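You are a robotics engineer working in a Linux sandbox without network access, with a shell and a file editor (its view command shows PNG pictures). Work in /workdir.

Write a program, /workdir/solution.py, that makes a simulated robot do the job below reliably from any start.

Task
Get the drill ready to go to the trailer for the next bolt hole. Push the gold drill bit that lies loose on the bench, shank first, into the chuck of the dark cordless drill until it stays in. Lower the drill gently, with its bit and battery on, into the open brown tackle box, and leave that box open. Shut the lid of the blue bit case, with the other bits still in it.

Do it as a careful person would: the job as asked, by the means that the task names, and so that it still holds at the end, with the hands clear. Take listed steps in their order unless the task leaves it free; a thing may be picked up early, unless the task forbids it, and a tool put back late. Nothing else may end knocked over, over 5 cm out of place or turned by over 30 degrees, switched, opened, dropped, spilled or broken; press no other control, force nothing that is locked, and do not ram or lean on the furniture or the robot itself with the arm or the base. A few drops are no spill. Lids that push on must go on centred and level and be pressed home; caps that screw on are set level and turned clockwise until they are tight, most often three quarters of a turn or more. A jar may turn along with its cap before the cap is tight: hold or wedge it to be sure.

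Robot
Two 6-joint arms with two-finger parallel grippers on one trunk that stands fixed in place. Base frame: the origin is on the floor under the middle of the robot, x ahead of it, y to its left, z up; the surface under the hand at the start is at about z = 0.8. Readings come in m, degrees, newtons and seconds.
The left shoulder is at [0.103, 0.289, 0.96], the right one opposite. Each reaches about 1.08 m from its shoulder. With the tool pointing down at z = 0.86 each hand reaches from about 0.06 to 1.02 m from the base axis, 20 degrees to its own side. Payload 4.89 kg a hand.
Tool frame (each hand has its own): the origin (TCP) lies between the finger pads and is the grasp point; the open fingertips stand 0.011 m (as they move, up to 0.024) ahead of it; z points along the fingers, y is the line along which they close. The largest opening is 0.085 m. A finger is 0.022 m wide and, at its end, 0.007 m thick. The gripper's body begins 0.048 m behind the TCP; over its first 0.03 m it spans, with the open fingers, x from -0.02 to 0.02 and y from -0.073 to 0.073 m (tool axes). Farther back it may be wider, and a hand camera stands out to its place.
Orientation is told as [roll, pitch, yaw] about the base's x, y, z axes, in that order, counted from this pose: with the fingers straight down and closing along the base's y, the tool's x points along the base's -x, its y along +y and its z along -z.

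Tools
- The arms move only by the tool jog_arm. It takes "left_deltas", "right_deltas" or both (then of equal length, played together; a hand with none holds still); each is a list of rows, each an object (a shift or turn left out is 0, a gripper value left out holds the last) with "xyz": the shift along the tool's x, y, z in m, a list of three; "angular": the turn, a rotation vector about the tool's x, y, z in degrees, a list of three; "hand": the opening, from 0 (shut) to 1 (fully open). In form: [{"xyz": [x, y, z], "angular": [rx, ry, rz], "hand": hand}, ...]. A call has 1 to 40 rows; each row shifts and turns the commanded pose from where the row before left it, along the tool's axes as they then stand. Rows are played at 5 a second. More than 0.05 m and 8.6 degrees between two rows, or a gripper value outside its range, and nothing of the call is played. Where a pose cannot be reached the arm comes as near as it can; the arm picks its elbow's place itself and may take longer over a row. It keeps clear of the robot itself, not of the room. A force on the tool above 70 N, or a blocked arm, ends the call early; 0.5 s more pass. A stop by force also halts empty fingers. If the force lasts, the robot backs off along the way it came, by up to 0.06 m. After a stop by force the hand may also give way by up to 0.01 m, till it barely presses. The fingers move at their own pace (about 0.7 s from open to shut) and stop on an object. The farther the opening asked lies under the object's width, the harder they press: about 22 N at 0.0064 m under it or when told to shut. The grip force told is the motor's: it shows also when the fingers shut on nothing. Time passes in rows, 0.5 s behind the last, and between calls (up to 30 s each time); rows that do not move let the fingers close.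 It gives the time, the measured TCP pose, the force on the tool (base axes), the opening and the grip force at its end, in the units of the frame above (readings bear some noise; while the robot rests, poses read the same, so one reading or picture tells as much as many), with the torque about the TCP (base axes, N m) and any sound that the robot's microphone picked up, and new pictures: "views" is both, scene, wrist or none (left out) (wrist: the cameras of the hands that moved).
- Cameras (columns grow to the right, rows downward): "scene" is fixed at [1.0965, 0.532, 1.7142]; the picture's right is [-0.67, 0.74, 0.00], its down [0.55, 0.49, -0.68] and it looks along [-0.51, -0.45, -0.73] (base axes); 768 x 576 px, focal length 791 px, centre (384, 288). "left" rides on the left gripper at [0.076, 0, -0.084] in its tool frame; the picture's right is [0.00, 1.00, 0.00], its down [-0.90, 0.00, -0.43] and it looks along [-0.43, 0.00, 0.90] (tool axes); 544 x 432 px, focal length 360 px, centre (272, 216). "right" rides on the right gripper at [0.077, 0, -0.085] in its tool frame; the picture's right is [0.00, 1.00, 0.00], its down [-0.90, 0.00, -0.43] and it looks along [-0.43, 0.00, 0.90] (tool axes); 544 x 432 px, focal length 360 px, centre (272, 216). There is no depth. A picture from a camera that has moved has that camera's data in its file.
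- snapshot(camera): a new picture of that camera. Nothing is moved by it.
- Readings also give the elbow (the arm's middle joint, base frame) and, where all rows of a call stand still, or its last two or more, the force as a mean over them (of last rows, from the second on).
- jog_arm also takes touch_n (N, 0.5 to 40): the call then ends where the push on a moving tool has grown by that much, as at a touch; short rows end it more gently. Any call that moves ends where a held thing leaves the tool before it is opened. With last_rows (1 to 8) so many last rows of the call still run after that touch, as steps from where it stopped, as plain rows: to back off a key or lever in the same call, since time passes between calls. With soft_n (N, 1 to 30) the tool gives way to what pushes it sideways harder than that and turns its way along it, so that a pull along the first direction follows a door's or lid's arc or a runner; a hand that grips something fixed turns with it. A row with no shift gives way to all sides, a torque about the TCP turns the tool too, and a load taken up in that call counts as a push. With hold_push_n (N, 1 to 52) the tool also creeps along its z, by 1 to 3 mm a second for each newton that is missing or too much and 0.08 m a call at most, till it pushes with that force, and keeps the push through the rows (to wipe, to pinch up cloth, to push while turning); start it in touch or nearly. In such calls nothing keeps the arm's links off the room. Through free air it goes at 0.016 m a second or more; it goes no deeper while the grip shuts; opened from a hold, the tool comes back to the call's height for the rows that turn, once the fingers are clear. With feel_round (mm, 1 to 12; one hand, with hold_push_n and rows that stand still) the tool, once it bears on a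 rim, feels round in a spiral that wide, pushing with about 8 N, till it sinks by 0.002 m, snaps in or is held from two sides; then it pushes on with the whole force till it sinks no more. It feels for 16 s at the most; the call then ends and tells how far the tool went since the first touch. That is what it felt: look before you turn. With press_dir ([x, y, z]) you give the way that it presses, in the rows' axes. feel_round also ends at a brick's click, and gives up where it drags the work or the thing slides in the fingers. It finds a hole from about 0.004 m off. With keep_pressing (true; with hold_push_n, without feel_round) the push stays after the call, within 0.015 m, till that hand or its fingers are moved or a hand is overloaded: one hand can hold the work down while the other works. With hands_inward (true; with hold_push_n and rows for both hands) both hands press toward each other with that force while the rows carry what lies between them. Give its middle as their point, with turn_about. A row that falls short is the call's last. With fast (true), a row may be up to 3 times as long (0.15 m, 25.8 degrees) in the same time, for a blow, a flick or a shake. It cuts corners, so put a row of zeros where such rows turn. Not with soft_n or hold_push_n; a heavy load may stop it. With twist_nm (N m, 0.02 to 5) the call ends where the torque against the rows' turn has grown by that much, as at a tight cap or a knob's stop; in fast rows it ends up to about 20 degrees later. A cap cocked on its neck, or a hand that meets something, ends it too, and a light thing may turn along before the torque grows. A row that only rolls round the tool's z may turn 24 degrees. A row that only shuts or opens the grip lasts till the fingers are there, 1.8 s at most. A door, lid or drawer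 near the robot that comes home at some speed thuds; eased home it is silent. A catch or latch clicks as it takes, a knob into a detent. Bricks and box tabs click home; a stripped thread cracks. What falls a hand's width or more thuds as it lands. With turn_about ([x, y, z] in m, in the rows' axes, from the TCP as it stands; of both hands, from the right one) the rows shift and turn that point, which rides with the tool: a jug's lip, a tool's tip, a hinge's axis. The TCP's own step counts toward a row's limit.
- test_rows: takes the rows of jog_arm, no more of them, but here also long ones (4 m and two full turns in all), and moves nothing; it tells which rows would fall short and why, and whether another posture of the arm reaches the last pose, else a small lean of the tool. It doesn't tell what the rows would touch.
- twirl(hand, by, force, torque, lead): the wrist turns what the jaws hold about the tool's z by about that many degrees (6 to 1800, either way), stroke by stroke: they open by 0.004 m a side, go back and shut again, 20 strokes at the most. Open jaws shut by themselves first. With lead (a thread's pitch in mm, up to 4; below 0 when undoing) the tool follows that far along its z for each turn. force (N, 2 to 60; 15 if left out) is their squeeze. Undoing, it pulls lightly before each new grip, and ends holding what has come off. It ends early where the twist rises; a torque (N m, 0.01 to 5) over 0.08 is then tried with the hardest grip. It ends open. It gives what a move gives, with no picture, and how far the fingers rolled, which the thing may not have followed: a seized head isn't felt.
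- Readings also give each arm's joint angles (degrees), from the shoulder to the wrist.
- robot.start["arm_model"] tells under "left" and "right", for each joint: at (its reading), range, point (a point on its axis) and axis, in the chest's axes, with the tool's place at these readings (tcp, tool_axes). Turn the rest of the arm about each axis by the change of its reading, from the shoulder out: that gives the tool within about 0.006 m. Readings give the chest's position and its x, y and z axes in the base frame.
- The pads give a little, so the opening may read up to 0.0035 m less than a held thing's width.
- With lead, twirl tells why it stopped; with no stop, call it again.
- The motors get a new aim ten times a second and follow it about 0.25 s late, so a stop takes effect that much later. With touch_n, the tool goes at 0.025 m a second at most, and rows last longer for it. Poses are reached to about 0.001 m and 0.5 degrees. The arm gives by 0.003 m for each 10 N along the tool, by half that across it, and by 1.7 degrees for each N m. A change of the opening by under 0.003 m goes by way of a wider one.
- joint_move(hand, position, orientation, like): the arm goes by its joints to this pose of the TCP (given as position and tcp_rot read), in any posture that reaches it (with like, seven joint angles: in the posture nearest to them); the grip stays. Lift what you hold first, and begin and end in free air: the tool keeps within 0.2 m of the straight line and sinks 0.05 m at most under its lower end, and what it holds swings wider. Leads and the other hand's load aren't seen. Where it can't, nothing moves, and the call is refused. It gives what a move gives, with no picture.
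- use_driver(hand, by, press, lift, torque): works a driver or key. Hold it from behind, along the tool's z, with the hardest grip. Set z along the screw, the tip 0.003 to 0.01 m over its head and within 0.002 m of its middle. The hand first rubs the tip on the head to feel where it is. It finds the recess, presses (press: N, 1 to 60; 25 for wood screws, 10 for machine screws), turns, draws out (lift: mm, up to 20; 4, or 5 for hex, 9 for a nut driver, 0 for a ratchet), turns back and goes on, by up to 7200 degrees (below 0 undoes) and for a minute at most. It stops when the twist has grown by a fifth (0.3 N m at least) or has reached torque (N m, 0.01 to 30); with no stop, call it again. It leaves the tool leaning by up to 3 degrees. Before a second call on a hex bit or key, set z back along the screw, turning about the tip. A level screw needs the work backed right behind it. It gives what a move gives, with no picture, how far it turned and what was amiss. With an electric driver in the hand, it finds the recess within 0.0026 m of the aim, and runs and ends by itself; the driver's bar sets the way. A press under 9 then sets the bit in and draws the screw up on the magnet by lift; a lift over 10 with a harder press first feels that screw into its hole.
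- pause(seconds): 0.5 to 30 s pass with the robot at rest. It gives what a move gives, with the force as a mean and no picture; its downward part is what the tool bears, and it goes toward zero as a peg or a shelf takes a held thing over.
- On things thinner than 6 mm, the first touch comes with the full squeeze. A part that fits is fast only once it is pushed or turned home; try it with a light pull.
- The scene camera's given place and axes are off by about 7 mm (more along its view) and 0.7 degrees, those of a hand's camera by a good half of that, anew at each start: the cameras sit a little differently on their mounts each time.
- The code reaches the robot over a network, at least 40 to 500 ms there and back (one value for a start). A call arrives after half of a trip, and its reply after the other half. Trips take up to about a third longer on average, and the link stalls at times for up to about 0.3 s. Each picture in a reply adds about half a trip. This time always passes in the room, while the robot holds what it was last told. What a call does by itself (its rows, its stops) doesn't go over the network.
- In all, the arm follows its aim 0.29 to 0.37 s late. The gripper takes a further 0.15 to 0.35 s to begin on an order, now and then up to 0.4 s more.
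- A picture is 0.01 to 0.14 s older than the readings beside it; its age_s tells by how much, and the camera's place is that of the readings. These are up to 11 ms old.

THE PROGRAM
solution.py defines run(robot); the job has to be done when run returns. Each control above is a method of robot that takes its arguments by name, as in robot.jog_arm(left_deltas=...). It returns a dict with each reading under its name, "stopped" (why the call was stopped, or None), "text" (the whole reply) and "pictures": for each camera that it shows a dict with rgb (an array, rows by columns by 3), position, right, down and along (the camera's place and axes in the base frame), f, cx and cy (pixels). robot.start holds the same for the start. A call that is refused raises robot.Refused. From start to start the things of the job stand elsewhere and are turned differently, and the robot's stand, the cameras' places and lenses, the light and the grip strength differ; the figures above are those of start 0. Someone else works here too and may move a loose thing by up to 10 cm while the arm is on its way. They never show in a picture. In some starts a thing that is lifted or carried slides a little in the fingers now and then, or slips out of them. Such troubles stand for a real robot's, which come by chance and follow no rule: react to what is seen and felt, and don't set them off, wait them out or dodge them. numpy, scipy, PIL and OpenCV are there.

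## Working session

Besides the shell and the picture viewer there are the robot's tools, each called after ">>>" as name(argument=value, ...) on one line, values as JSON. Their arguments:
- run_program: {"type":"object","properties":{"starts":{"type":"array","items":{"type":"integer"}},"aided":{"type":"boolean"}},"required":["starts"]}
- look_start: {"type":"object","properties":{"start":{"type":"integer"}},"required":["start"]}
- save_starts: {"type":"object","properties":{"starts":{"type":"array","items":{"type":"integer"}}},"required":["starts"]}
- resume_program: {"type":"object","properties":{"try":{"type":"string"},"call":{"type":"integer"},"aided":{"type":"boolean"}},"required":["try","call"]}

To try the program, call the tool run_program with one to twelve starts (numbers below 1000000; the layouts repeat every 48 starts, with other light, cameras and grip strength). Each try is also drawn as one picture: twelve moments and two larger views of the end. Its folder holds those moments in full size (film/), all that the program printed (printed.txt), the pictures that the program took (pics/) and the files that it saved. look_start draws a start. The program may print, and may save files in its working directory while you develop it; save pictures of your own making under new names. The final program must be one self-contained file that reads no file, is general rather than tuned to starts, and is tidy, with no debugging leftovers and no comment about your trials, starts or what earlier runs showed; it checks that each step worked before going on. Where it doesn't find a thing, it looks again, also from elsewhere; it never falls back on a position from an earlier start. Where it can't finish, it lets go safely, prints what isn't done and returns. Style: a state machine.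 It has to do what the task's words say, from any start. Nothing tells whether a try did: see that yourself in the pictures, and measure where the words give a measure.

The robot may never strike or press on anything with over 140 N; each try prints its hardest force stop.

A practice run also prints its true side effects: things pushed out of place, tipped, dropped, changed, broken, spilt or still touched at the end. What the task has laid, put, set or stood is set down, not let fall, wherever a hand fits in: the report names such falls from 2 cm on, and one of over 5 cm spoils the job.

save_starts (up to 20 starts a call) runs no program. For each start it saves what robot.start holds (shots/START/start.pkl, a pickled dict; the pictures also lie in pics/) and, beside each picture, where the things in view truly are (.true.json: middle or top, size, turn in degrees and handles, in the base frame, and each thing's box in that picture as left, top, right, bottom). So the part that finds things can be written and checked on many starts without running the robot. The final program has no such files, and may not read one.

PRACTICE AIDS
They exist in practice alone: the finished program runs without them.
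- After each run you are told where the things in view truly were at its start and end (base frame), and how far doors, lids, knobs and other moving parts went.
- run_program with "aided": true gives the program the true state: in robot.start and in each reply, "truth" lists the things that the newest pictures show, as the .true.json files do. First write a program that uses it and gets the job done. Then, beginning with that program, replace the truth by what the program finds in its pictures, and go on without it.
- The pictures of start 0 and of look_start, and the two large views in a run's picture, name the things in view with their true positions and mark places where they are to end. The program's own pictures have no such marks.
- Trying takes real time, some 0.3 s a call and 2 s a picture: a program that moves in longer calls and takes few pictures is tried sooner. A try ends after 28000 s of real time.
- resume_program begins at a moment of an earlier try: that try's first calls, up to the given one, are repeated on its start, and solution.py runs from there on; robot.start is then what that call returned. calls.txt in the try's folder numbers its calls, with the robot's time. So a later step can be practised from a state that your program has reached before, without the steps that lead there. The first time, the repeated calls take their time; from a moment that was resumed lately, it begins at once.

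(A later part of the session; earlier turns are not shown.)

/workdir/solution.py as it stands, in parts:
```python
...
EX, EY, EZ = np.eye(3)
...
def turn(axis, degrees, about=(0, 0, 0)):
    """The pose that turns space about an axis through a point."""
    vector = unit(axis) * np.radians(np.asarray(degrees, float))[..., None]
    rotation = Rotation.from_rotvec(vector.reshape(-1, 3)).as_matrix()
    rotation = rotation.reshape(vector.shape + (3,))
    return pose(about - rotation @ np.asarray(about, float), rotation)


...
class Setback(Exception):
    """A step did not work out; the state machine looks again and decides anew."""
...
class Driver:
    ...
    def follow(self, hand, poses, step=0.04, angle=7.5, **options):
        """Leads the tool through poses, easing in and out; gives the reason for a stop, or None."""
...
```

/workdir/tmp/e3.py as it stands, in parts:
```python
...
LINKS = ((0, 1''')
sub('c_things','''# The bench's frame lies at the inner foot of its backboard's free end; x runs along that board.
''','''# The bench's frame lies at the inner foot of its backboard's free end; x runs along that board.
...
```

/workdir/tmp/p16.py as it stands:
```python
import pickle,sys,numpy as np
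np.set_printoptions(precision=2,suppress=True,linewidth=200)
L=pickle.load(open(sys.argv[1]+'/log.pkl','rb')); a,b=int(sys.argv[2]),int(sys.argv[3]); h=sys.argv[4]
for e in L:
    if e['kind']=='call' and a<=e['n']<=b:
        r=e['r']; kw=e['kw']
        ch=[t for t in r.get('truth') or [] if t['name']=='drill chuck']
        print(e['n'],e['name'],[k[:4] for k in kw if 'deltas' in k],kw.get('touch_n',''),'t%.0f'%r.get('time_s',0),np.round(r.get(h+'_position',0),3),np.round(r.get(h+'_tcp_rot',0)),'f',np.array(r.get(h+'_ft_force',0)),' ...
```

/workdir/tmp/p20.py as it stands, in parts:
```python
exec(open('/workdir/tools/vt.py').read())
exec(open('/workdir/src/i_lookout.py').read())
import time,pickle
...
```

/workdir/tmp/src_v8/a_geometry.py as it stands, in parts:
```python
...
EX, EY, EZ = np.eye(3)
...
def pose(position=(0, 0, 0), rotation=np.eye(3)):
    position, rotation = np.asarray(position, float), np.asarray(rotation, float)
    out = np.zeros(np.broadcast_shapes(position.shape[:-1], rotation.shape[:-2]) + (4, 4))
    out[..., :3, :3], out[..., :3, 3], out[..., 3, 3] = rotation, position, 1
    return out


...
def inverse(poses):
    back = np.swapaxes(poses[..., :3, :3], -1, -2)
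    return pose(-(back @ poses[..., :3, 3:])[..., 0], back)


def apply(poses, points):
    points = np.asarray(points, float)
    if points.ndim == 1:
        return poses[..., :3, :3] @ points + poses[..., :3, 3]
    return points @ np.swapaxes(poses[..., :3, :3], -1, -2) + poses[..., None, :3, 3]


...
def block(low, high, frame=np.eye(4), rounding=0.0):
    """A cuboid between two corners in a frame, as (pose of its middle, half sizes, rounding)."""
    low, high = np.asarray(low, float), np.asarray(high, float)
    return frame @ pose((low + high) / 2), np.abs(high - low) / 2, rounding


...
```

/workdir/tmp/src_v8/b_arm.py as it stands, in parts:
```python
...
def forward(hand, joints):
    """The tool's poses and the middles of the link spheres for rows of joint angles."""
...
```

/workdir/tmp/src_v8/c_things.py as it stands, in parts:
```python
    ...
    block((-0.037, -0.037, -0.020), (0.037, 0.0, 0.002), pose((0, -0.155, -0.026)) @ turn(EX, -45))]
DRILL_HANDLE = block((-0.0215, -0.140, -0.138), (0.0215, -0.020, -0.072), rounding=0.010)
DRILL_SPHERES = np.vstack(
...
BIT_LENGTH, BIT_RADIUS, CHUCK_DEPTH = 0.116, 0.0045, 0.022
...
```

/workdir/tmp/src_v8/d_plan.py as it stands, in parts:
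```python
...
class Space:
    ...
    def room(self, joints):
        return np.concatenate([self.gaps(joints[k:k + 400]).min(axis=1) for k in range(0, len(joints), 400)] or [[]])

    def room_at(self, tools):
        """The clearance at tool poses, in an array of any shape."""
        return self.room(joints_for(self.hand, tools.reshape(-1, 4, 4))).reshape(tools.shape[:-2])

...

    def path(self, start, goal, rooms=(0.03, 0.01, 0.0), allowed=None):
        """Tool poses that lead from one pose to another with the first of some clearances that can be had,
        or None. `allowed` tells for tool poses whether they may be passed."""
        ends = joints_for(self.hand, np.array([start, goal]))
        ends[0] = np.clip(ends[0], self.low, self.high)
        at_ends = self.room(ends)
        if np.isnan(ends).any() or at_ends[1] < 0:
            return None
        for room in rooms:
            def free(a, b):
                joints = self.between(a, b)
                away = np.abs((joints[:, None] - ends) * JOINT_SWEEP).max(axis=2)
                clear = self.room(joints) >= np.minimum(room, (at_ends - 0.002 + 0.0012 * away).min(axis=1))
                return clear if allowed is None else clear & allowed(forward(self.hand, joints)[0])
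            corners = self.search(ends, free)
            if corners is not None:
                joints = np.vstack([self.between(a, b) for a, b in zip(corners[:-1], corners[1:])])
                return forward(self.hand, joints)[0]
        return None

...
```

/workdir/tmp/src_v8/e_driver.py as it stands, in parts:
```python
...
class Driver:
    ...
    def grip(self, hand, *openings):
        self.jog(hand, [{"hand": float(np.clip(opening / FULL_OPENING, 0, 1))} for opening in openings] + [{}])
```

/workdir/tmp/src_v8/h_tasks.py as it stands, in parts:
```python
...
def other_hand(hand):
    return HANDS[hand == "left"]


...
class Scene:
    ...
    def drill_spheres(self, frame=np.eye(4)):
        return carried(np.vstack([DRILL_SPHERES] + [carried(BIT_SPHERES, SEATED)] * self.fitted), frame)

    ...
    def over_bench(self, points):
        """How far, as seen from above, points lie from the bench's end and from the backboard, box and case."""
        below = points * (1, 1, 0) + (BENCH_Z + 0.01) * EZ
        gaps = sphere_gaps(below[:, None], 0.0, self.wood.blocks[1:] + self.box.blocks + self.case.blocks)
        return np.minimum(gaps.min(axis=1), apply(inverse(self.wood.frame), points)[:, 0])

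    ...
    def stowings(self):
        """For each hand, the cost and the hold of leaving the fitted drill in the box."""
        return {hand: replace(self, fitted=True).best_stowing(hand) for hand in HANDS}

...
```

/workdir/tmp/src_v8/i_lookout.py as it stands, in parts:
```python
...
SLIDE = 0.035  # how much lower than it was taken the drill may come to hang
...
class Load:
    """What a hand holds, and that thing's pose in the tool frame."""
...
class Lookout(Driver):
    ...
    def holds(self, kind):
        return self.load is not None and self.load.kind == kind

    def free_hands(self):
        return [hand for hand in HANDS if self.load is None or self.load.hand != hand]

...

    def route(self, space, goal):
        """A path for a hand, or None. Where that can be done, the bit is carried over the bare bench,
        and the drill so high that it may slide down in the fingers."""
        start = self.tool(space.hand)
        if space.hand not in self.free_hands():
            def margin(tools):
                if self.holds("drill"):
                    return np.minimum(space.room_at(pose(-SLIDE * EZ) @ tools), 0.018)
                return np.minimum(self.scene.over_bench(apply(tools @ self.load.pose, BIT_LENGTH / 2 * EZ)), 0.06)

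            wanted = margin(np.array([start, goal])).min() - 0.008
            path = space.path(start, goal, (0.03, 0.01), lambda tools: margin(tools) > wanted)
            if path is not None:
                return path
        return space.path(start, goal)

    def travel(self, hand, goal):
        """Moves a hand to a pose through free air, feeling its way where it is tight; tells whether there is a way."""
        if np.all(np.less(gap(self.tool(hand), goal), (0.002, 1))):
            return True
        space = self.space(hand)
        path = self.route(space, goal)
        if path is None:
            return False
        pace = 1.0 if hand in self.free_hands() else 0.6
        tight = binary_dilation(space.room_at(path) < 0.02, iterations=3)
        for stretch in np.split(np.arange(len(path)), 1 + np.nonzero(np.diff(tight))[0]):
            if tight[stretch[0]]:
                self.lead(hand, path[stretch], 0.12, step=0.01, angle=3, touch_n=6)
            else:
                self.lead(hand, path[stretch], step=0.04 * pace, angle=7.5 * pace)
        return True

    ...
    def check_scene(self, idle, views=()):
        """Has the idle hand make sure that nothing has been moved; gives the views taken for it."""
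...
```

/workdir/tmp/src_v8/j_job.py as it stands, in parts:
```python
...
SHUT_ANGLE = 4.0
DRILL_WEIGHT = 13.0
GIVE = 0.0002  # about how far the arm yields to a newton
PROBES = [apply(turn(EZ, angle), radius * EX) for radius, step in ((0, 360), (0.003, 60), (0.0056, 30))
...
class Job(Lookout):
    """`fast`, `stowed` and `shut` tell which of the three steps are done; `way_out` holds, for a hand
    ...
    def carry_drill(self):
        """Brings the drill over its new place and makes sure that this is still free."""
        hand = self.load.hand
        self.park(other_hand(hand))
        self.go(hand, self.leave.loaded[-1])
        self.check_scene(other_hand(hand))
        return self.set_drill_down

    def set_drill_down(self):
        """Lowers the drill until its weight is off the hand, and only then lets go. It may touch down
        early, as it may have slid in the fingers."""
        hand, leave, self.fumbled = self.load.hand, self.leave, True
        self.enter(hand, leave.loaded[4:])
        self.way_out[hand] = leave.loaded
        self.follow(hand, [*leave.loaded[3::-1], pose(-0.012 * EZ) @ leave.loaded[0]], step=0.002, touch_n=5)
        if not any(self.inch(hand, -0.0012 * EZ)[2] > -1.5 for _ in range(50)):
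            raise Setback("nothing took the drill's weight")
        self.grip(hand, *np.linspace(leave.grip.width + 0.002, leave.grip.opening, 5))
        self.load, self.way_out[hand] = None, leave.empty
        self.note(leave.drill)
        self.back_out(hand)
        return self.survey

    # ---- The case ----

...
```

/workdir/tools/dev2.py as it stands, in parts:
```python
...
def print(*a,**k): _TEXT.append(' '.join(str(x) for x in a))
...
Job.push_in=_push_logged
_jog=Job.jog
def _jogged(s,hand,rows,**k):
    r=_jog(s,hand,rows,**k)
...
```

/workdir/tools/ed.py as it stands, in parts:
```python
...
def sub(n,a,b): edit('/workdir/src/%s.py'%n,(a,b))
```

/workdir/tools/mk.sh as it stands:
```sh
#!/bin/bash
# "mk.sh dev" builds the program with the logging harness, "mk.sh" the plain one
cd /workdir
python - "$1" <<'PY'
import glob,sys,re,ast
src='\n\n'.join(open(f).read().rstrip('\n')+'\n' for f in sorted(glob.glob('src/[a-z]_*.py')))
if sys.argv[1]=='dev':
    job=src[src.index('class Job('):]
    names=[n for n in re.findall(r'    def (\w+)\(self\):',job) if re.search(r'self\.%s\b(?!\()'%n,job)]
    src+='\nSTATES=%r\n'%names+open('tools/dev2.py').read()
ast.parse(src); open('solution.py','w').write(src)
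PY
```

```bash
cd /workdir; cat tools/ed.py; python3 - <<'E'
import sys; sys.path.insert(0,'tools')
from ed import sub
sub('d_plan','''    def path(self, start, goal, rooms=(0.03, 0.01, 0.0), allowed=None):
        """Tool poses that lead from one pose to another with the first of some clearances that can be had,
        or None. `allowed` tells for tool poses whether they may be passed."""''','''    def path(self, start, goal, rooms=(0.03, 0.01, 0.0), rules=()):
        """Tool poses that lead from one pose to another with the first of some clearances that can be had,
        or None. Each of the `rules` tells for tool poses whether they may be passed."""''')
sub('d_plan','''                return clear if allowed is None else clear & allowed(forward(self.hand, joints)[0])
''','''                return np.all([clear] + [rule(forward(self.hand, joints)[0]) for rule in rules], axis=0)
''')
s=open('src/i_lookout.py').read(); a=s.index('    def route(self'); b=s.index('    def travel(self')
s=s[:a]+'''    def route(self, space, goal):
        """A path for a hand, or None. Where that can be done, the bit is carried over the bare bench,
        and the drill about level and so high that it may slide down in the fingers."""
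        ends = np.array([self.tool(space.hand), goal])

        def rule(measure, enough, slack):
            wanted = min(enough, *measure(ends)) - slack
            return lambda tools: measure(tools) > wanted

        if space.hand in self.free_hands():
            return space.path(*ends)
        if self.holds("drill"):
            rules = [rule(lambda tools: space.room_at(pose(-SLIDE * EZ) @ tools), 0.018, 0.008),
                     rule(lambda tools: np.degrees(np.arccos(tools[:, 2, 2].clip(-1, 1))), 150, 10)]
        else:
            middle = apply(self.load.pose, BIT_LENGTH / 2 * EZ)
            rules = [rule(lambda tools: self.scene.over_bench(apply(tools, middle)), 0.06, 0.008)]
        path = space.path(*ends, (0.03, 0.01), rules)
        return space.path(*ends) if path is None else path

'''+s[b:]
open('src/i_lookout.py','w').write(s)
sub('c_things','''DRILL_HANDLE = block(''','''DRILL_WEIGHT, DRILL_BALANCE = 13.0, np.array([0, -0.103, -0.071])
DRILL_HANDLE = block(''')
sub('j_job','''DRILL_WEIGHT = 13.0
''','')
sub('j_job','''        self.check_scene(other_hand(hand))
        return self.set_drill_down
''','''        self.check_scene(other_hand(hand))
        self.allow_for_slide(hand, self.leave)
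        return self.set_drill_down

    def allow_for_slide(self, hand, leave):
        """Tells by the torque how far the drill has slid sideways in the fingers, and shifts the way down
        to where it and the arm have the most room."""
        tool = self.tool(hand)
        taken = tool @ inverse(leave.grip.tool)
        felt = tool[:3, 3] + np.cross(self.reading[hand + "_torque"], EZ) / DRILL_WEIGHT
        slid = (felt - apply(taken, DRILL_BALANCE)) * (1, 1, 0)
        if np.linalg.norm(slid) > 0.007:
            self.load = replace(self.load, pose=inverse(tool) @ pose(slid) @ taken)
            space = self.scene.space(hand, leave.grip.width, skip=["drill"], low=True,
                                     load=self.scene.drill_spheres(self.load.pose))
            shifts = pose(np.outer(np.linspace(-1, 0, 6), slid))
            shift = shifts[space.room_at(shifts[:, None] @ leave.loaded).min(axis=1).argmax()]
            self.leave = replace(leave, empty=shift @ leave.empty, loaded=shift @ leave.loaded)
''')
E
cat > tmp/p21.py <<'E'
exec(open('/workdir/tools/vt.py').read())
exec(open('/workdir/src/i_lookout.py').read())
import time,pickle
OUT=pickle.load(open('/workdir/tmp/stowings.pkl','rb'))
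class F(Lookout):
    def __init__(s): pass
    def tool(s,h): return s.T[h]
for s,(S,take,leave) in OUT.items():
    sp=S.space(take.hand,take.grip.width,skip=['drill'],load=S.drill_spheres(inverse(take.grip.tool)))
    f=F(); f.T={take.hand:take.loaded[-1]}; f.scene=S; f.load=Load(take.hand,'drill',inverse(take.grip.tool))
    t=time.process_time(); q=f.route(sp,leave.loaded[-1]); t=time.process_time()-t
    tilt=np.degrees(np.arccos(-q[:,2,2])); ln=np.linalg.norm(np.diff(q[:,:3,3],axis=0),axis=1).sum()
    print('%d len %.2f tilt %.0f z %.2f room %.0f cpu %.0f'%(s,ln,tilt.max(),q[:,2,3].max(),1000*np.percentile(sp.room_at(q),25),t),end=' | ',flush=True)
E
python3 tmp/p21.py; cat tools/vt.py | head -20
```

```text
def edit(p,*pairs):
    s=open(p).read()
    for a,b in pairs:
        assert s.count(a)==1,(p,a,s.count(a))
        s=s.replace(a,b)
    open(p,'w').write(s)
def cut(p,a,b,new):
    s=open(p).read(); i=s.index(a); j=s.index(b,i) if b else len(s); open(p,'w').write(s[:i]+new+s[j:])
def sub(n,a,b): edit('/workdir/src/%s.py'%n,(a,b))
1 len 0.61 tilt 21 z 1.13 room 27 cpu 4 | 2 len 0.68 tilt 25 z 1.23 room 32 cpu 1 | 3 len 1.08 tilt 33 z 1.42 room 29 cpu 2 | 4 len 0.64 tilt 37 z 1.15 room 30 cpu 3 | 5 len 1.19 tilt 36 z 1.40 room 31 cpu 5 | 6 len 1.26 tilt 37 z 1.46 room 34 cpu 4 | 7 len 0.53 tilt 29 z 1.14 room 31 cpu 2 | 8 len 0.76 tilt 15 z 1.20 room 27 cpu 1 | 9 len 1.17 tilt 29 z 1.43 room 30 cpu 6 | 10 len 0.49 tilt 6 z 1.09 room 19 cpu 2 | 11 len 1.21 tilt 37 z 1.46 room 33 cpu 2 | 12 len 0.99 tilt 26 z 1.16 room 33 cpu 4 | 13 len 1.39 tilt 19 z 1.40 room 32 cpu 6 | 15 len 1.13 tilt 22 z 1.40 room 34 cpu 1 | 16 len 1.00 tilt 31 z 1.29 room 32 cpu 2 | 18 len 1.21 tilt 38 z 1.44 room 35 cpu 5 | 19 len 1.12 tilt 34 z 1.42 room 30 cpu 2 | 20 len 0.76 tilt 35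 z 1.29 room 23 cpu 2 | 21 len 0.38 tilt 10 z 1.08 room 13 cpu 1 | 22 len 0.61 tilt 9 z 1.10 room 31 cpu 4 | 23 len 0.58 tilt 27 z 1.10 room 11 cpu 11 | 24 len 0.57 tilt 13 z 1.11 room 32 cpu 1 | 25 len 0.54 tilt 24 z 1.14 room 32 cpu 1 | 26 len 1.05 tilt 37 z 1.44 room 32 cpu 4 | 27 len 1.01 tilt 32 z 1.40 room 28 cpu 2 | 28 len 1.09 tilt 28 z 1.43 room 29 cpu 1 | 29 len 0.76 tilt 23 z 1.12 room 36 cpu 2 | 30 len 0.60 tilt 23 z 1.14 room 29 cpu 1 | 32 len 0.83 tilt 19 z 1.12 room 28 cpu 3 | 33 len 1.37 tilt 35 z 1.45 room 31 cpu 5 | 34 len 0.54 tilt 12 z 1.10 room 30 cpu 2 | 35 len 0.58 tilt 31 z 1.15 room 22 cpu 1 | 36 len 0.61 tilt 12 z 1.09 room 34 cpu 1 | 37 len 0.55 tilt 14 z 1.12 room 35 cpu 1 | 38 len 0.52 tilt 17 z 1.18 room 32 cpu 1 | 39 len 1.15 tilt 38 z 1.39 room 35 cpu 2 | 40 len 0.44 tilt 10 z 1.11 room 23 cpu 2 | 41 len 0.58 tilt 15 z 1.18 room 27 cpu 1 | 42 len 0.63 tilt 26 z 1.15 room 31 cpu 2 | 43 len 1.35 tilt 28 z 1.24 room 36 cpu 3 | 44 len 1.15 tilt 38 z 1.47 room 33 cpu 3 | 45 len 0.54 tilt 14 z 1.12 room 36 cpu 1 | 46 len 0.58 tilt 4 z 1.12 room 27 cpu 2 | 47 len 1.51 tilt 27 z 1.42 room 32 cpu 6 | exec(open('/workdir/tools/off.py').read())
from data import *
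from montage import montage
np.set_printoptions(precision=2,suppress=True,linewidth=160)
def true_world(T):
    W={}
    B=T.get('tackle box')
    if B: W['box']=placed([*B['top'][:2],B['yaw']])
    L=T['blue bit case lid']; W['case']=placed([*L['pivot'][:2],np.degrees(np.arctan2(L['axis'][0],-L['axis'][1]))]); W['lid']=L['now']
    W['bench']=np.array([L['pivot'][0]-0.7262+0.241,L['pivot'][1]-0.2922+0.087,45])
    c=T['drill chuck']; a=unit(c['axis']); m=np.array(c['pivot']); D=T['black cordless drill']
    if a[2]>0.5: W['drill']=placed([m[0],m[1],np.degrees(np.arctan2(a[0],-a[1]))])@DRILL_RESTS[0]
    else:
        y=m-np.array(D['centre']); y=unit(y-a*(y@a)); side=np.sign(np.cross(y,a)[2]); R=DRILL_RESTS[1 if side>0 else 2]; W['drill']=placed([m[0],m[1],np.degrees(np.arctan2(a[1],a[0])-np.arctan2(R[1,2],R[0,2]))])@R
    if 'large drill bit' in T: b=T['large drill bit']; W['bit']=(np.array(b['centre']),b['yaw'])
    return W
exec(''.join(open(f).read() for f in sorted(glob.glob('/workdir/src/[f-h]_*.py'))))
def views_of(L):
    cams={h:Camera() for h in HANDS}; V=[]
    for e in L:
```

```bash
cd /workdir; python3 - <<'E'
import sys; sys.path.insert(0,'tools')
from ed import sub
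sub('i_lookout','''                     rule(lambda tools: np.degrees(np.arccos(tools[:, 2, 2].clip(-1, 1))), 150, 10)]''','''                     rule(lambda tools: tools[:, :3, 2] @ -EZ, np.cos(np.radians(30)), 0.1)]''')
s=open('tools/dev2.py').read()
s=s.replace("_jog=Job.jog\n","""_allow=Job.allow_for_slide
def _allowed(s,hand,leave):
    _allow(s,hand,leave); print('      # slide',(s.load.pose@leave.grip.tool)[:3,3]*1000,'shift',(s.leave.loaded[0]-leave.loaded[0])[:3,3]*1000)
Job.allow_for_slide=_allowed
_route=Job.route
def _routed(s,space,goal):
    t=time.process_time(); q=_route(s,space,goal)
    if s.holds('drill') and space.hand==s.load.hand and q is not None: print('      # route len %.2f tilt %.0f cpu %.0f'%(np.linalg.norm(np.diff(q[:,:3,3],axis=0),axis=1).sum(),np.degrees(np.arccos(-q[:,2,2].clip(-1,1))).max(),time.process_time()-t))
    return q
Job.route=_routed
_jog=Job.jog
""")
open('tools/dev2.py','w').write(s)
E
tools/mk.sh dev; python3 -c "print([s%48 for s in (372911,418521,637083,806236,237873,437598)])"
```

```text
[47, 9, 27, 28, 33, 30]
```

>>> run_program(starts=[372911,418521,637083,437598], aided=true)

```text
start 372911: the program ran to its end; ended at 1327 s after 522 calls; force stops 0; side effects: none; picture: runs/057_start372911/film.png
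truly, at the start (base frame, m): drill chuck middle [0.632, 0.073, 0.948], turned to -0.0 degrees (shut 0.0, open 360.0); black cordless drill middle [0.612, 0.1, 0.86], turned -142.0 degrees; blue bit case lid middle [0.702, 0.316, 0.888], turned to 112.0 degrees (shut 0.0, open 112.0); tackle box lid middle [0.702, -0.074, 1.136], turned to 98.0 degrees (shut 0.0, open 98.0); drill battery middle [0.534, 0.2, 0.864], turned -142.0 degrees; drill trigger middle [0.612, 0.099, 0.886], slid to -0.0 (shut 0.0, open 0.008); drill clutch ring middle [0.64, 0.063, 0.913], turned to 0.0 degrees (shut 0.0, open 120.0); drill direction switch middle [0.623, 0.077, 0.873], slid to 0.005 (shut -0.005, open 0.005); drill speed switch middle [0.668, 0.028, 0.891], slid to 0.0 (shut 0.0, open 0.01); large drill bit middle [0.47, -0.045, 0.805], turned -135.0 degrees; thickest drill bit middle [0.736, 0.203, 0.809], turned -135.0 degrees; thick drill bit middle [0.759, 0.219, 0.808], turned -135.0 degrees
truly, at the end (base frame, m): drill chuck middle [0.815, -0.072, 0.952], turned to -0.3 degrees (shut 0.0, open 360.0); black cordless drill middle [0.819, -0.106, 0.864], turned 6.0 degrees; blue bit case lid middle [0.78, 0.238, 0.826], turned to -0.0 degrees (shut 0.0, open 112.0)
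truly, parts that move: drill chuck turns from 0 (shut) to 360 (open) degrees: -0 at the start, -0.3 to -0 on the way, -0.3 at the end; blue bit case lid turns from 0 (shut) to 112 (open) degrees: 112 at the start, -0 to 112 on the way, -0 at the end; tackle box lid turns from 0 (shut) to 98 (open) degrees: 98 at the start, 98 to 98 on the way, 98 at the end; drill trigger slides from 0 (shut) to 8 (open) mm: -0 at the start, -0 to -0 on the way, -0 at the end; drill clutch ring turns from 0 (shut) to 120 (open) degrees: 0 at the start, 0 to 0 on the way, 0 at the end; drill direction switch slides from -5 (shut) to 5 (open) mm: 5 at the start, 5 to 5 on the way, 5 at the end; drill speed switch slides from 0 (shut) to 10 (open) mm: 0 at the start, 0 to 0 on the way, 0 at the end; blue bit case latch slides from 0 (shut) to 22 (open) mm: 0 at the start, 0 to 0 on the way, 0 at the end
Setback: stopped in row 14 (right hand): the held thing left the tool; the commanded pose  / Setback: stopped in row 11 (right hand): the held thing left the tool; the commanded pose  / Setback: stopped in row 9 (left hand): the held thing left the tool; the commanded pose is / Setback: stopped in row 10 (left hand): the held thing left the tool; the commanded pose i / The job is done. / calls 522 setbacks 4 t 1327

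start 418521: the program ran to its end; ended at 775 s after 351 calls; force stops 0; side effects: none; picture: runs/057_start418521/film.png
truly, at the start (base frame, m): drill chuck middle [0.484, 0.163, 0.948], turned to -0.0 degrees (shut 0.0, open 360.0); black cordless drill middle [0.483, 0.129, 0.86], turned -1.0 degrees; blue bit case lid middle [0.667, 0.352, 0.888], turned to 112.0 degrees (shut 0.0, open 112.0); tackle box lid middle [0.665, -0.105, 1.136], turned to 98.0 degrees (shut 0.0, open 98.0); drill speed switch middle [0.485, 0.22, 0.891], slid to 0.0 (shut 0.0, open 0.01); drill clutch ring middle [0.484, 0.175, 0.913], turned to 0.0 degrees (shut 0.0, open 120.0); drill direction switch middle [0.489, 0.153, 0.873], slid to 0.005 (shut -0.005, open 0.005); drill battery middle [0.482, 0.002, 0.864], turned -1.0 degrees; brown tackle box middle [0.793, -0.157, 0.895], turned 158.0 degrees; thickest drill bit middle [0.701, 0.238, 0.809], turned -135.0 degrees; thick drill bit middle [0.724, 0.255, 0.808], turned -135.0 degrees; large drill bit middle [0.434, -0.01, 0.805], turned -135.0 degrees; blue bit case middle [0.74, 0.278, 0.811], turned -135.0 degrees; medium drill bit middle [0.75, 0.269, 0.807], turned -135.0 degrees; thin drill bit middle [0.772, 0.286, 0.806], turned -135.0 degrees; thinnest drill bit middle [0.795, 0.302, 0.806], turned -135.0 degrees
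truly, at the end (base frame, m): drill chuck middle [0.771, -0.087, 0.952], turned to -0.1 degrees (shut 0.0, open 360.0); black cordless drill middle [0.779, -0.12, 0.864], turned 14.0 degrees; blue bit case lid middle [0.745, 0.274, 0.826], turned to -0.0 degrees (shut 0.0, open 112.0)
truly, parts that move: drill chuck turns from 0 (shut) to 360 (open) degrees: -0 at the start, -0.3 to 0.1 on the way, -0.1 at the end; blue bit case lid turns from 0 (shut) to 112 (open) degrees: 112 at the start, -0 to 112 on the way, -0 at the end; tackle box lid turns from 0 (shut) to 98 (open) degrees: 98 at the start, 98 to 98 on the way, 98 at the end; drill speed switch slides from 0 (shut) to 10 (open) mm: 0 at the start, 0 to 0 on the way, 0 at the end; drill clutch ring turns from 0 (shut) to 120 (open) degrees: 0 at the start, 0 to 0 on the way, 0 at the end; drill direction switch slides from -5 (shut) to 5 (open) mm: 5 at the start, 5 to 5 on the way, 5 at the end; drill trigger slides from 0 (shut) to 8 (open) mm: -0 at the start, -0 to -0 on the way, -0 at the end; blue bit case latch slides from 0 (shut) to 22 (open) mm: 0 at the start, 0 to 0 on the way, -0 at the end
The job is done. / calls 351 setbacks 0 t 774

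start 637083: the program ran to its end; ended at 731 s after 350 calls; force stops 0; side effects: none; picture: runs/057_start637083/film.png
truly, at the start (base frame, m): drill chuck middle [0.529, 0.133, 0.948], turned to -0.0 degrees (shut 0.0, open 360.0); black cordless drill middle [0.553, 0.157, 0.86], turned 136.0 degrees; tackle box top [0.776, -0.133, 0.804], turned 139.0 degrees; blue bit case lid middle [0.702, 0.387, 0.888], turned to 112.0 degrees (shut 0.0, open 112.0); tackle box lid middle [0.669, -0.04, 1.136], turned to 98.0 degrees (shut 0.0, open 98.0); drill battery middle [0.64, 0.249, 0.864], turned 136.0 degrees; drill trigger middle [0.552, 0.157, 0.886], slid to -0.0 (shut 0.0, open 0.008); drill clutch ring middle [0.521, 0.124, 0.913], turned to 0.0 degrees (shut 0.0, open 120.0); drill direction switch middle [0.532, 0.143, 0.873], slid to 0.005 (shut -0.005, open 0.005); brown tackle box middle [0.773, -0.13, 0.895], turned 139.0 degrees; thickest drill bit middle [0.736, 0.274, 0.809], turned -135.0 degrees
truly, at the end (base frame, m): drill chuck middle [0.781, -0.06, 0.952], turned to 0.4 degrees (shut 0.0, open 360.0); black cordless drill middle [0.778, -0.094, 0.864], turned -5.0 degrees; tackle box top [0.776, -0.133, 0.804], turned 139.0 degrees; blue bit case lid middle [0.78, 0.309, 0.826], turned to -0.0 degrees (shut 0.0, open 112.0)
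truly, parts that move: drill chuck turns from 0 (shut) to 360 (open) degrees: -0 at the start, -0 to 0.4 on the way, 0.4 at the end; blue bit case lid turns from 0 (shut) to 112 (open) degrees: 112 at the start, -0 to 112 on the way, -0 at the end; tackle box lid turns from 0 (shut) to 98 (open) degrees: 98 at the start, 98 to 98 on the way, 98 at the end; drill trigger slides from 0 (shut) to 8 (open) mm: -0 at the start, -0 to -0 on the way, -0 at the end; drill clutch ring turns from 0 (shut) to 120 (open) degrees: 0 at the start, 0 to 0 on the way, 0 at the end; drill direction switch slides from -5 (shut) to 5 (open) mm: 5 at the start, 5 to 5 on the way, 5 at the end; drill speed switch slides from 0 (shut) to 10 (open) mm: 0 at the start, 0 to 0 on the way, 0 at the end; blue bit case latch slides from 0 (shut) to 22 (open) mm: 0 at the start, 0 to 0 on the way, 0 at the end
The job is done. / calls 350 setbacks 0 t 731

start 437598: the program ran to its end; ended at 978 s after 476 calls; force stops 0; side effects: none; picture: runs/057_start437598/film.png
truly, at the start (base frame, m): drill chuck middle [0.517, 0.112, 0.828], turned to 1.4 degrees (shut 0.0, open 360.0); black cordless drill middle [0.602, 0.155, 0.832], turned 157.0 degrees; tackle box top [0.952, -0.154, 0.804], turned 25.0 degrees; blue bit case lid middle [0.773, 0.316, 0.888], turned to 112.0 degrees (shut 0.0, open 112.0); large drill bit middle [0.54, -0.045, 0.805], turned -135.0 degrees; drill clutch ring middle [0.532, 0.146, 0.828], turned to 0.0 degrees (shut 0.0, open 120.0); drill speed switch middle [0.513, 0.193, 0.826], slid to 0.0 (shut 0.0, open 0.01); drill trigger middle [0.584, 0.136, 0.831], slid to -0.0 (shut 0.0, open 0.008); drill direction switch middle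 [0.575, 0.162, 0.835], slid to 0.0049 (shut -0.005, open 0.005); drill battery middle [0.693, 0.067, 0.838], turned 157.0 degrees
truly, at the end (base frame, m): drill chuck middle [1.018, -0.185, 0.952], turned to 1.5 degrees (shut 0.0, open 360.0); black cordless drill middle [0.988, -0.168, 0.864], turned -118.0 degrees; tackle box top [0.952, -0.154, 0.804], turned 25.0 degrees; blue bit case lid middle [0.851, 0.238, 0.826], turned to -0.0 degrees (shut 0.0, open 112.0)
truly, parts that move: drill chuck turns from 0 (shut) to 360 (open) degrees: 1.4 at the start, 0.9 to 1.5 on the way, 1.5 at the end; blue bit case lid turns from 0 (shut) to 112 (open) degrees: 112 at the start, -0 to 112 on the way, -0 at the end; drill clutch ring turns from 0 (shut) to 120 (open) degrees: 0 at the start, 0 to 0 on the way, 0 at the end; drill speed switch slides from 0 (shut) to 10 (open) mm: 0 at the start, 0 to 0 on the way, 0 at the end; drill trigger slides from 0 (shut) to 8 (open) mm: -0 at the start, -0 to -0 on the way, -0 at the end; drill direction switch slides from -5 (shut) to 5 (open) mm: 4.9 at the start, 4.9 to 5 on the way, 5 at the end; blue bit case latch slides from 0 (shut) to 22 (open) mm: 0 at the start, 0 to 0 on the way, 0 at the end; tackle box lid turns from 0 (shut) to 98 (open) degrees: 98 at the start, 98 to 98 on the way, 98 at the end
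Setback: stopped in row 8 (right hand): the held thing left the tool; the commanded pose i / The job is done. / calls 476 setbacks 1 t 978
```

```bash
cd /workdir; grep -v "^      \(box\|# hole\|# sign\|# push\)" runs/057_start372911/log.txt | cut -c1-170 | head -70; for s in 418521 637083 437598; do grep "# slide\|# route\|Setback" runs/057_start$s/log.txt | cut -c1-120; done
```

```text
[0] t=0 get_ready
       cpu 0
[4] t=8 survey
[32] t=69 decide
[32] t=69 pick_bit
[54] t=139 present_bit
   [56] stop: stopped in row 14 (right hand): the held thing left the tool; the commanded pose is now the measured one
        touch_n None f [ 0.5  0.5 -0.4] tq [0.01 0.   0.02] w 0.0 g 34.9 q [ 26.3  16.    0.  112.3 162.4  75.8 -81.3]
Setback: stopped in row 14 (right hand): the held thing left the tool; the commanded pose is now the measured one
[56] t=145 recover
[57] t=147 survey
[87] t=228 decide
[88] t=234 pick_bit
   [110] stop: stopped in row 11 (right hand): the held thing left the tool; the commanded pose is now the measured one
        touch_n 8.0 f [-0.3  0.4  0.3] tq [ 0.    0.02 -0.02] w 0.0 g 34.5 q [ 29.6  27.2   0.   95.3 124.3  90.1 -92.1]
Setback: stopped in row 11 (right hand): the held thing left the tool; the commanded pose is now the measured one
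[110] t=284 recover
[112] t=288 survey
[140] t=358 decide
[141] t=363 pick_bit
   [160] stop: stopped in row 9 (left hand): the held thing left the tool; the commanded pose is now the measured one
        touch_n 8.0 f [0.  0.2 0.5] tq [0.   0.01 0.01] w 0.0 g 34.7 q [ 25.1  24.7   0.  107.4 138.6  85.9 149.6]
Setback: stopped in row 9 (left hand): the held thing left the tool; the commanded pose is now the measured one
[160] t=407 recover
[162] t=413 survey
[191] t=479 decide
[192] t=485 pick_bit
   [212] stop: stopped in row 10 (left hand): the held thing left the tool; the commanded pose is now the measured one
        touch_n 8.0 f [ 1.  -0.2  0.3] tq [0.02 0.02 0.01] w 0.0 g 34.4 q [ 25.1  20.1   0.  106.2 133.3  85.9 149.7]
Setback: stopped in row 10 (left hand): the held thing left the tool; the commanded pose is now the measured one
[212] t=534 recover
[214] t=538 survey
[243] t=606 decide
[243] t=606 pick_bit
[263] t=656 present_bit
[272] t=679 insert_bit
   [289] stop: stopped in row 13 (left hand): the force on the tool changed by as much as was asked; the commanded pose now l
        touch_n 3 f [-1.3 -0.9 -0.4] tq [-0.01  0.04 -0.06] w 0.0092 g 43.4 q [ -0.1  57.4   0.   43.6   6.2  43.  158.2]
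[308] t=766 press_bit
   [310] heard: snap
[311] t=771 try_bit
[318] t=788 survey
[347] t=856 decide
[349] t=860 take_drill
[367] t=909 carry_drill
      # route len 1.46 tilt 28 cpu 8
      # slide [-3.58  6.69  1.14] shift [ 5.46 -2.81  0.  ]
[379] t=960 set_drill_down
   [383] stop: stopped in row 8 (right hand): the force on the tool changed by as much as was asked; the commanded pose now l
        touch_n 5 f [ -0.3  -0.9 -10.3] tq [0.21 0.07 0.06] w 0.0433 g 43.1 q [  8.7  53.8   0.   46.7  93.8  84.9 -87.6]
[410] t=1045 survey
[456] t=1155 decide
[457] t=1159 shut_case
   [472] heard: thud
   [473] stop: stopped in row 11 (left hand): the force on the tool changed by as much as was asked; the commanded pose now l
        touch_n 5 f [ 0.2 -0.4  0. ] tq [-0.02 -0.01  0.01] w 0.0 g 33.2 q [ -4.   41.4   0.   85.7 144.6  71.  134.5]
[476] t=1216 survey
[522] t=1327 decide
The job is done.
calls 522 setbacks 4 t 1327
      # route len 0.06 tilt 4 cpu 0
      # slide [0. 0. 0.] shift [0. 0. 0.]
      # route len 1.21 tilt 29 cpu 5
      # slide [0. 0. 0.] shift [0. 0. 0.]
      # route len 0.04 tilt 4 cpu 1
      # slide [0. 0. 0.] shift [0. 0. 0.]
      # route len 1.05 tilt 31 cpu 2
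      # slide [0. 0. 0.] shift [0. 0. 0.]
      # route len 0.30 tilt 72 cpu 1
      # slide [0. 0. 0.] shift [0. 0. 0.]
      # route len 0.24 tilt 75 cpu 1
      # slide [0. 0. 0.] shift [0. 0. 0.]
Setback: stopped in row 8 (right hand): the held thing left the tool; the commanded pose is now the measured one
      # route len 0.60 tilt 23 cpu 1
      # slide [0. 0. 0.] shift [0. 0. 0.]
```

View /workdir/runs/057_start372911/film.png

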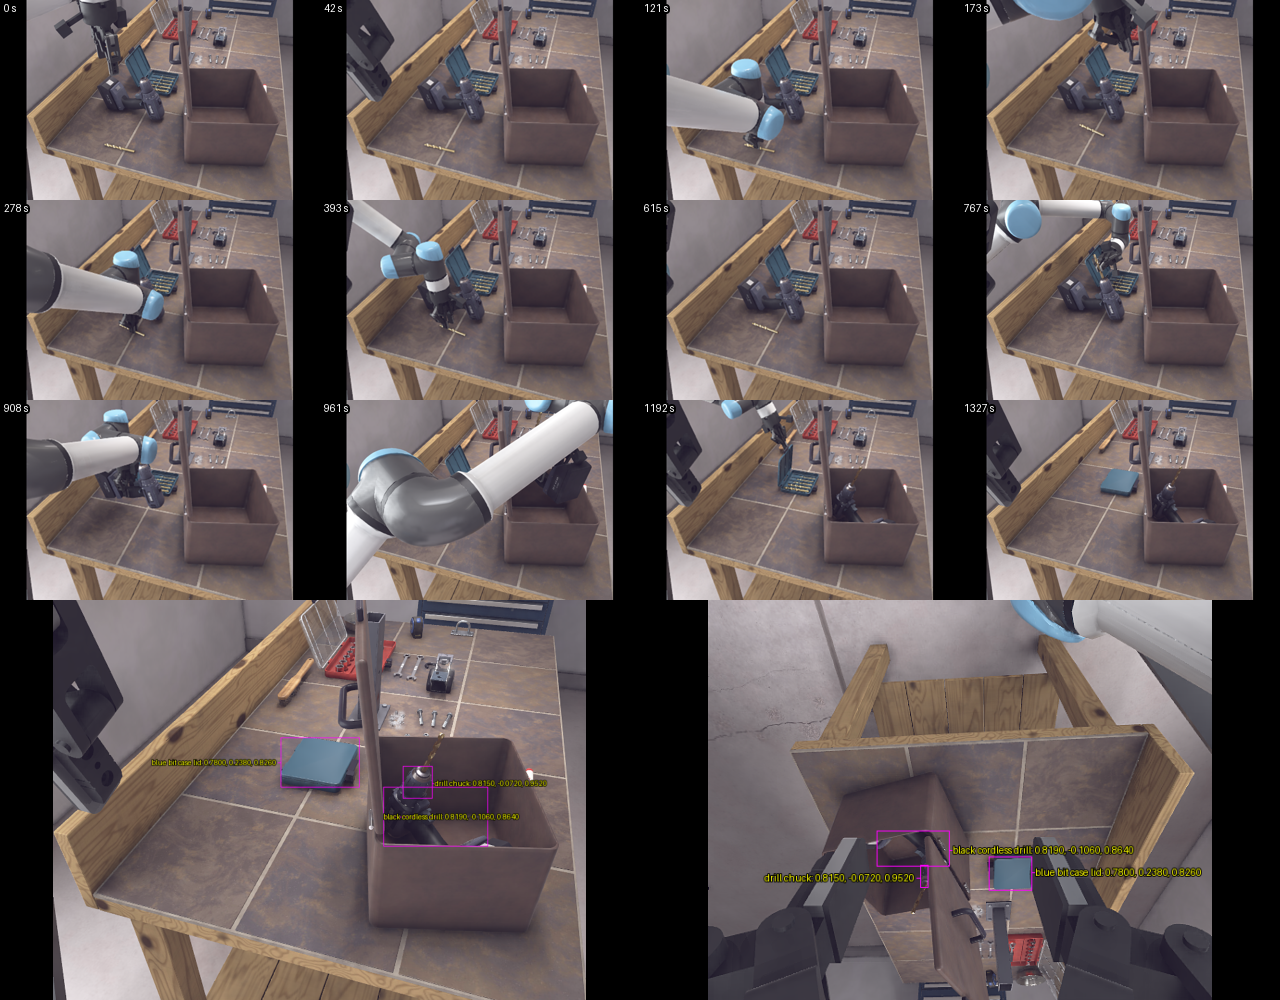

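```bash
cd /workdir; python3 tmp/p17.py runs/057_start372911 364 408 right | awk 'NR<20 || NR%4==0'; python3 tmp/p16.py runs/057_start372911 375 384 right
```

```text
364 rot [  0.1  -4.4 -52.1] tcp in drill [ 0.5  2.9 -1.4] turn [ 0.3 -0.1 -0.2] g in drill [ 0.  -3.2 -9.5] chuck -0.3
365 rot [ -0.2  -4.7 -52.1] tcp in drill [ 0.2  3.  -0.8] turn [ 0.2 -0.1 -0.5] g in drill [-0.  -3.3 -9.5] chuck -0.3
366 rot [ -0.2  -4.7 -52.1] tcp in drill [ 0.2  3.  -0.8] turn [ 0.2 -0.1 -0.5] g in drill [-0.  -3.3 -9.5] chuck -0.3
368 rot [ -2.5  -7.2 -26. ] tcp in drill [ 0.1  2.5 -0.7] turn [ 0.2  0.1 -0.1] g in drill [-0.5 -3.7 -9.3] chuck -0.3
369 rot [-13.8  -3.5  30.2] tcp in drill [0.4 5.1 3.9] turn [ 0.   2.4 -0.1] g in drill [-2.8 -3.  -9.1] chuck -0.3
370 rot [-14.2  13.3  53.6] tcp in drill [0.6 6.6 8.2] turn [0.8 2.2 0. ] g in drill [-2.8 -0.  -9.6] chuck -0.3
371 rot [-5.4 22.7  1.4] tcp in drill [ 0.7  2.6 12.9] turn [12.6  2.1 -0.7] g in drill [-1.2  3.6 -9.3] chuck -0.3
372 rot [ -2.1  20.2 -21.7] tcp in drill [ 0.6  2.7 12.8] turn [12.7  2.  -0.4] g in drill [-0.7  3.2 -9.5] chuck -0.3
373 rot [  1.3   0.8 -17.8] tcp in drill [ 0.7  3.2 12.7] turn [12.8  2.2 -0.5] g in drill [ -0.2  -0.2 -10. ] chuck -0.3
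374 rot [  4. -11.   8.] tcp in drill [ 0.   2.5 13.7] turn [12.4  2.3 -0.4] g in drill [ 0.3 -2.3 -9.7] chuck -0.3
375 rot [ 1.9 -5.2 67.1] tcp in drill [ 0.7  3.3 13. ] turn [12.7  2.1 -0.3] g in drill [-0.  -1.2 -9.9] chuck -0.3
376 rot [ 7.8 -3.6 90.6] tcp in drill [ 1.   3.6 13. ] turn [12.9  2.1 -0.4] g in drill [ 1.  -0.9 -9.9] chuck -0.3
377 rot [ 7.8 -3.6 90.6] tcp in drill [ 0.8  3.5 12.5] turn [12.9  2.1 -0.4] g in drill [ 1.  -0.9 -9.9] chuck -0.3
380 rot [ 7.2 -3.8 90.7] tcp in drill [ 0.8  2.8 13.3] turn [12.5  2.1 -0.2] g in drill [ 0.9 -1.  -9.9] chuck -0.3
381 rot [ 7.1 -4.  95.6] tcp in drill [ 1.   3.8 13.2] turn [12.8  1.8 -0.5] g in drill [ 0.9 -1.  -9.9] chuck -0.3
382 rot [ 7.3 -4.7 96.1] tcp in drill [ 0.8  2.7 13.8] turn [12.3  2.3 -0.1] g in drill [ 0.9 -1.2 -9.9] chuck -0.3
383 rot [ 6.9 -4.8 95.7] tcp in drill [ 0.6  2.4 13.4] turn [12.4  1.8 -0.4] g in drill [ 0.9 -1.2 -9.9] chuck -0.3
384 rot [ 6.9 -4.8 95.7] tcp in drill [ 0.6  3.4 13.2] turn [12.4  1.8 -0.5] g in drill [ 0.9 -1.2 -9.9] chuck -0.3
385 rot [ 6.8 -4.9 95.6] tcp in drill [ 0.7  3.4 13. ] turn [12.6  2.2 -0.4] g in drill [ 0.8 -1.2 -9.9] chuck -0.3
386 rot [ 7.  -5.1 95.7] tcp in drill [ 1.   3.2 12.7] turn [12.7  1.9 -0.5] g in drill [ 0.9 -1.2 -9.9] chuck -0.3
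390 rot [ 6.8 -5.  95.6] tcp in drill [ 0.7  3.5 12. ] turn [ 9.7  1.9 -0.3] g in drill [ 0.8 -1.7 -9.8] chuck -0.3
394 rot [ 7.  -5.  95.7] tcp in drill [ 0.8  5.3 11.3] turn [ 6.8  1.8 -0.4] g in drill [ 0.9 -2.2 -9.7] chuck -0.3
398 rot [ 7.  -5.1 95.7] tcp in drill [ 0.6  5.5 11.7] turn [ 3.4  2.1 -0.5] g in drill [ 0.8 -2.8 -9.6] chuck -0.3
402 rot [ 6.9 -5.  95.6] tcp in drill [ 0.5  6.3 10.8] turn [ 1.5  2.1 -0.5] g in drill [ 0.8 -3.1 -9.5] chuck -0.3
406 rot [ 6.7 -4.3 95.7] tcp in drill [ 3.3  7.2 12.7] turn [ 0.1  6.6 -1.9] g in drill [-0.  -3.2 -9.5] chuck -0.3
375 jog_arm ['righ']  t953 [ 0.82 -0.15  1.11] [ 2. -5. 67.] f [  0.1   0.1 -12.8] tq [ 0.01 -0.01 -0.01] 0.0433 
376 jog_arm ['righ'] 6 t958 [ 0.81 -0.15  1.07] [ 8. -4. 91.] f [  0.5   0.  -13.3] tq [-0.01  0.02 -0.02] 0.0433 
377 pause []  t960 [ 0.81 -0.15  1.07] [ 8. -4. 91.] f [ -0.3   0.3 -13. ] tq [ 0.04 -0.04  0.01] 0.0433 
378 snapshot []  t0 0 0 f 0 tq 0 None CH -0.3 [ 0.82 -0.06  1.16]
379 snapshot []  t0 0 0 f 0 tq 0 None CH -0.3 [ 0.82 -0.06  1.16]
380 jog_arm ['righ'] 5 t966 [ 0.83 -0.15  1.02] [ 7. -4. 91.] f [  1.2  -0.4 -13.8] tq [ 0.02 -0.02 -0.04] 0.0433 
381 jog_arm ['righ'] 5 t970 [ 0.83 -0.15  0.96] [ 7. -4. 96.] f [  0.2   0.  -13.2] tq [ 0.01 -0.01 -0.01] 0.0433 
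382 jog_arm ['righ'] 5 t974 [ 0.83 -0.15  0.9 ] [ 7. -5. 96.] f [  0.1  -0.4 -13. ] tq [0.04 0.01 0.01] 0.0433 
383 jog_arm ['righ'] 5 t977 [ 0.83 -0.15  0.89] [ 7. -5. 96.] f [ -0.3  -0.9 -10.3] tq [0.21 0.07 0.06] 0.0433 
384 jog_arm ['righ']  t979 [ 0.83 -0.15  0.89] [ 7. -5. 96.] f [  0.   -0.8 -10.6] tq [0.23 0.04 0.  ] 0.0433 
```

```bash
cd /workdir; tools/mk.sh dev; cat >> solution.py <<'E'

_carry=Job.carry_drill; _DONE=[]
def _dropping(s):
    if s.scene.fitted and not _DONE:
        _DONE.append(1); h=s.load.hand
        s.follow(h,[pose(0.02*EZ)@s.tool(h)@turn(EX,30)])
        s.grip(h,0.085); s.follow(h,[pose(0.08*EZ)@s.tool(h)]); s.grip(h,0)
        raise Setback('INJECTED DROP')
    return _carry(s)
Job.carry_drill=_dropping
E
```

```text
(no output)
```

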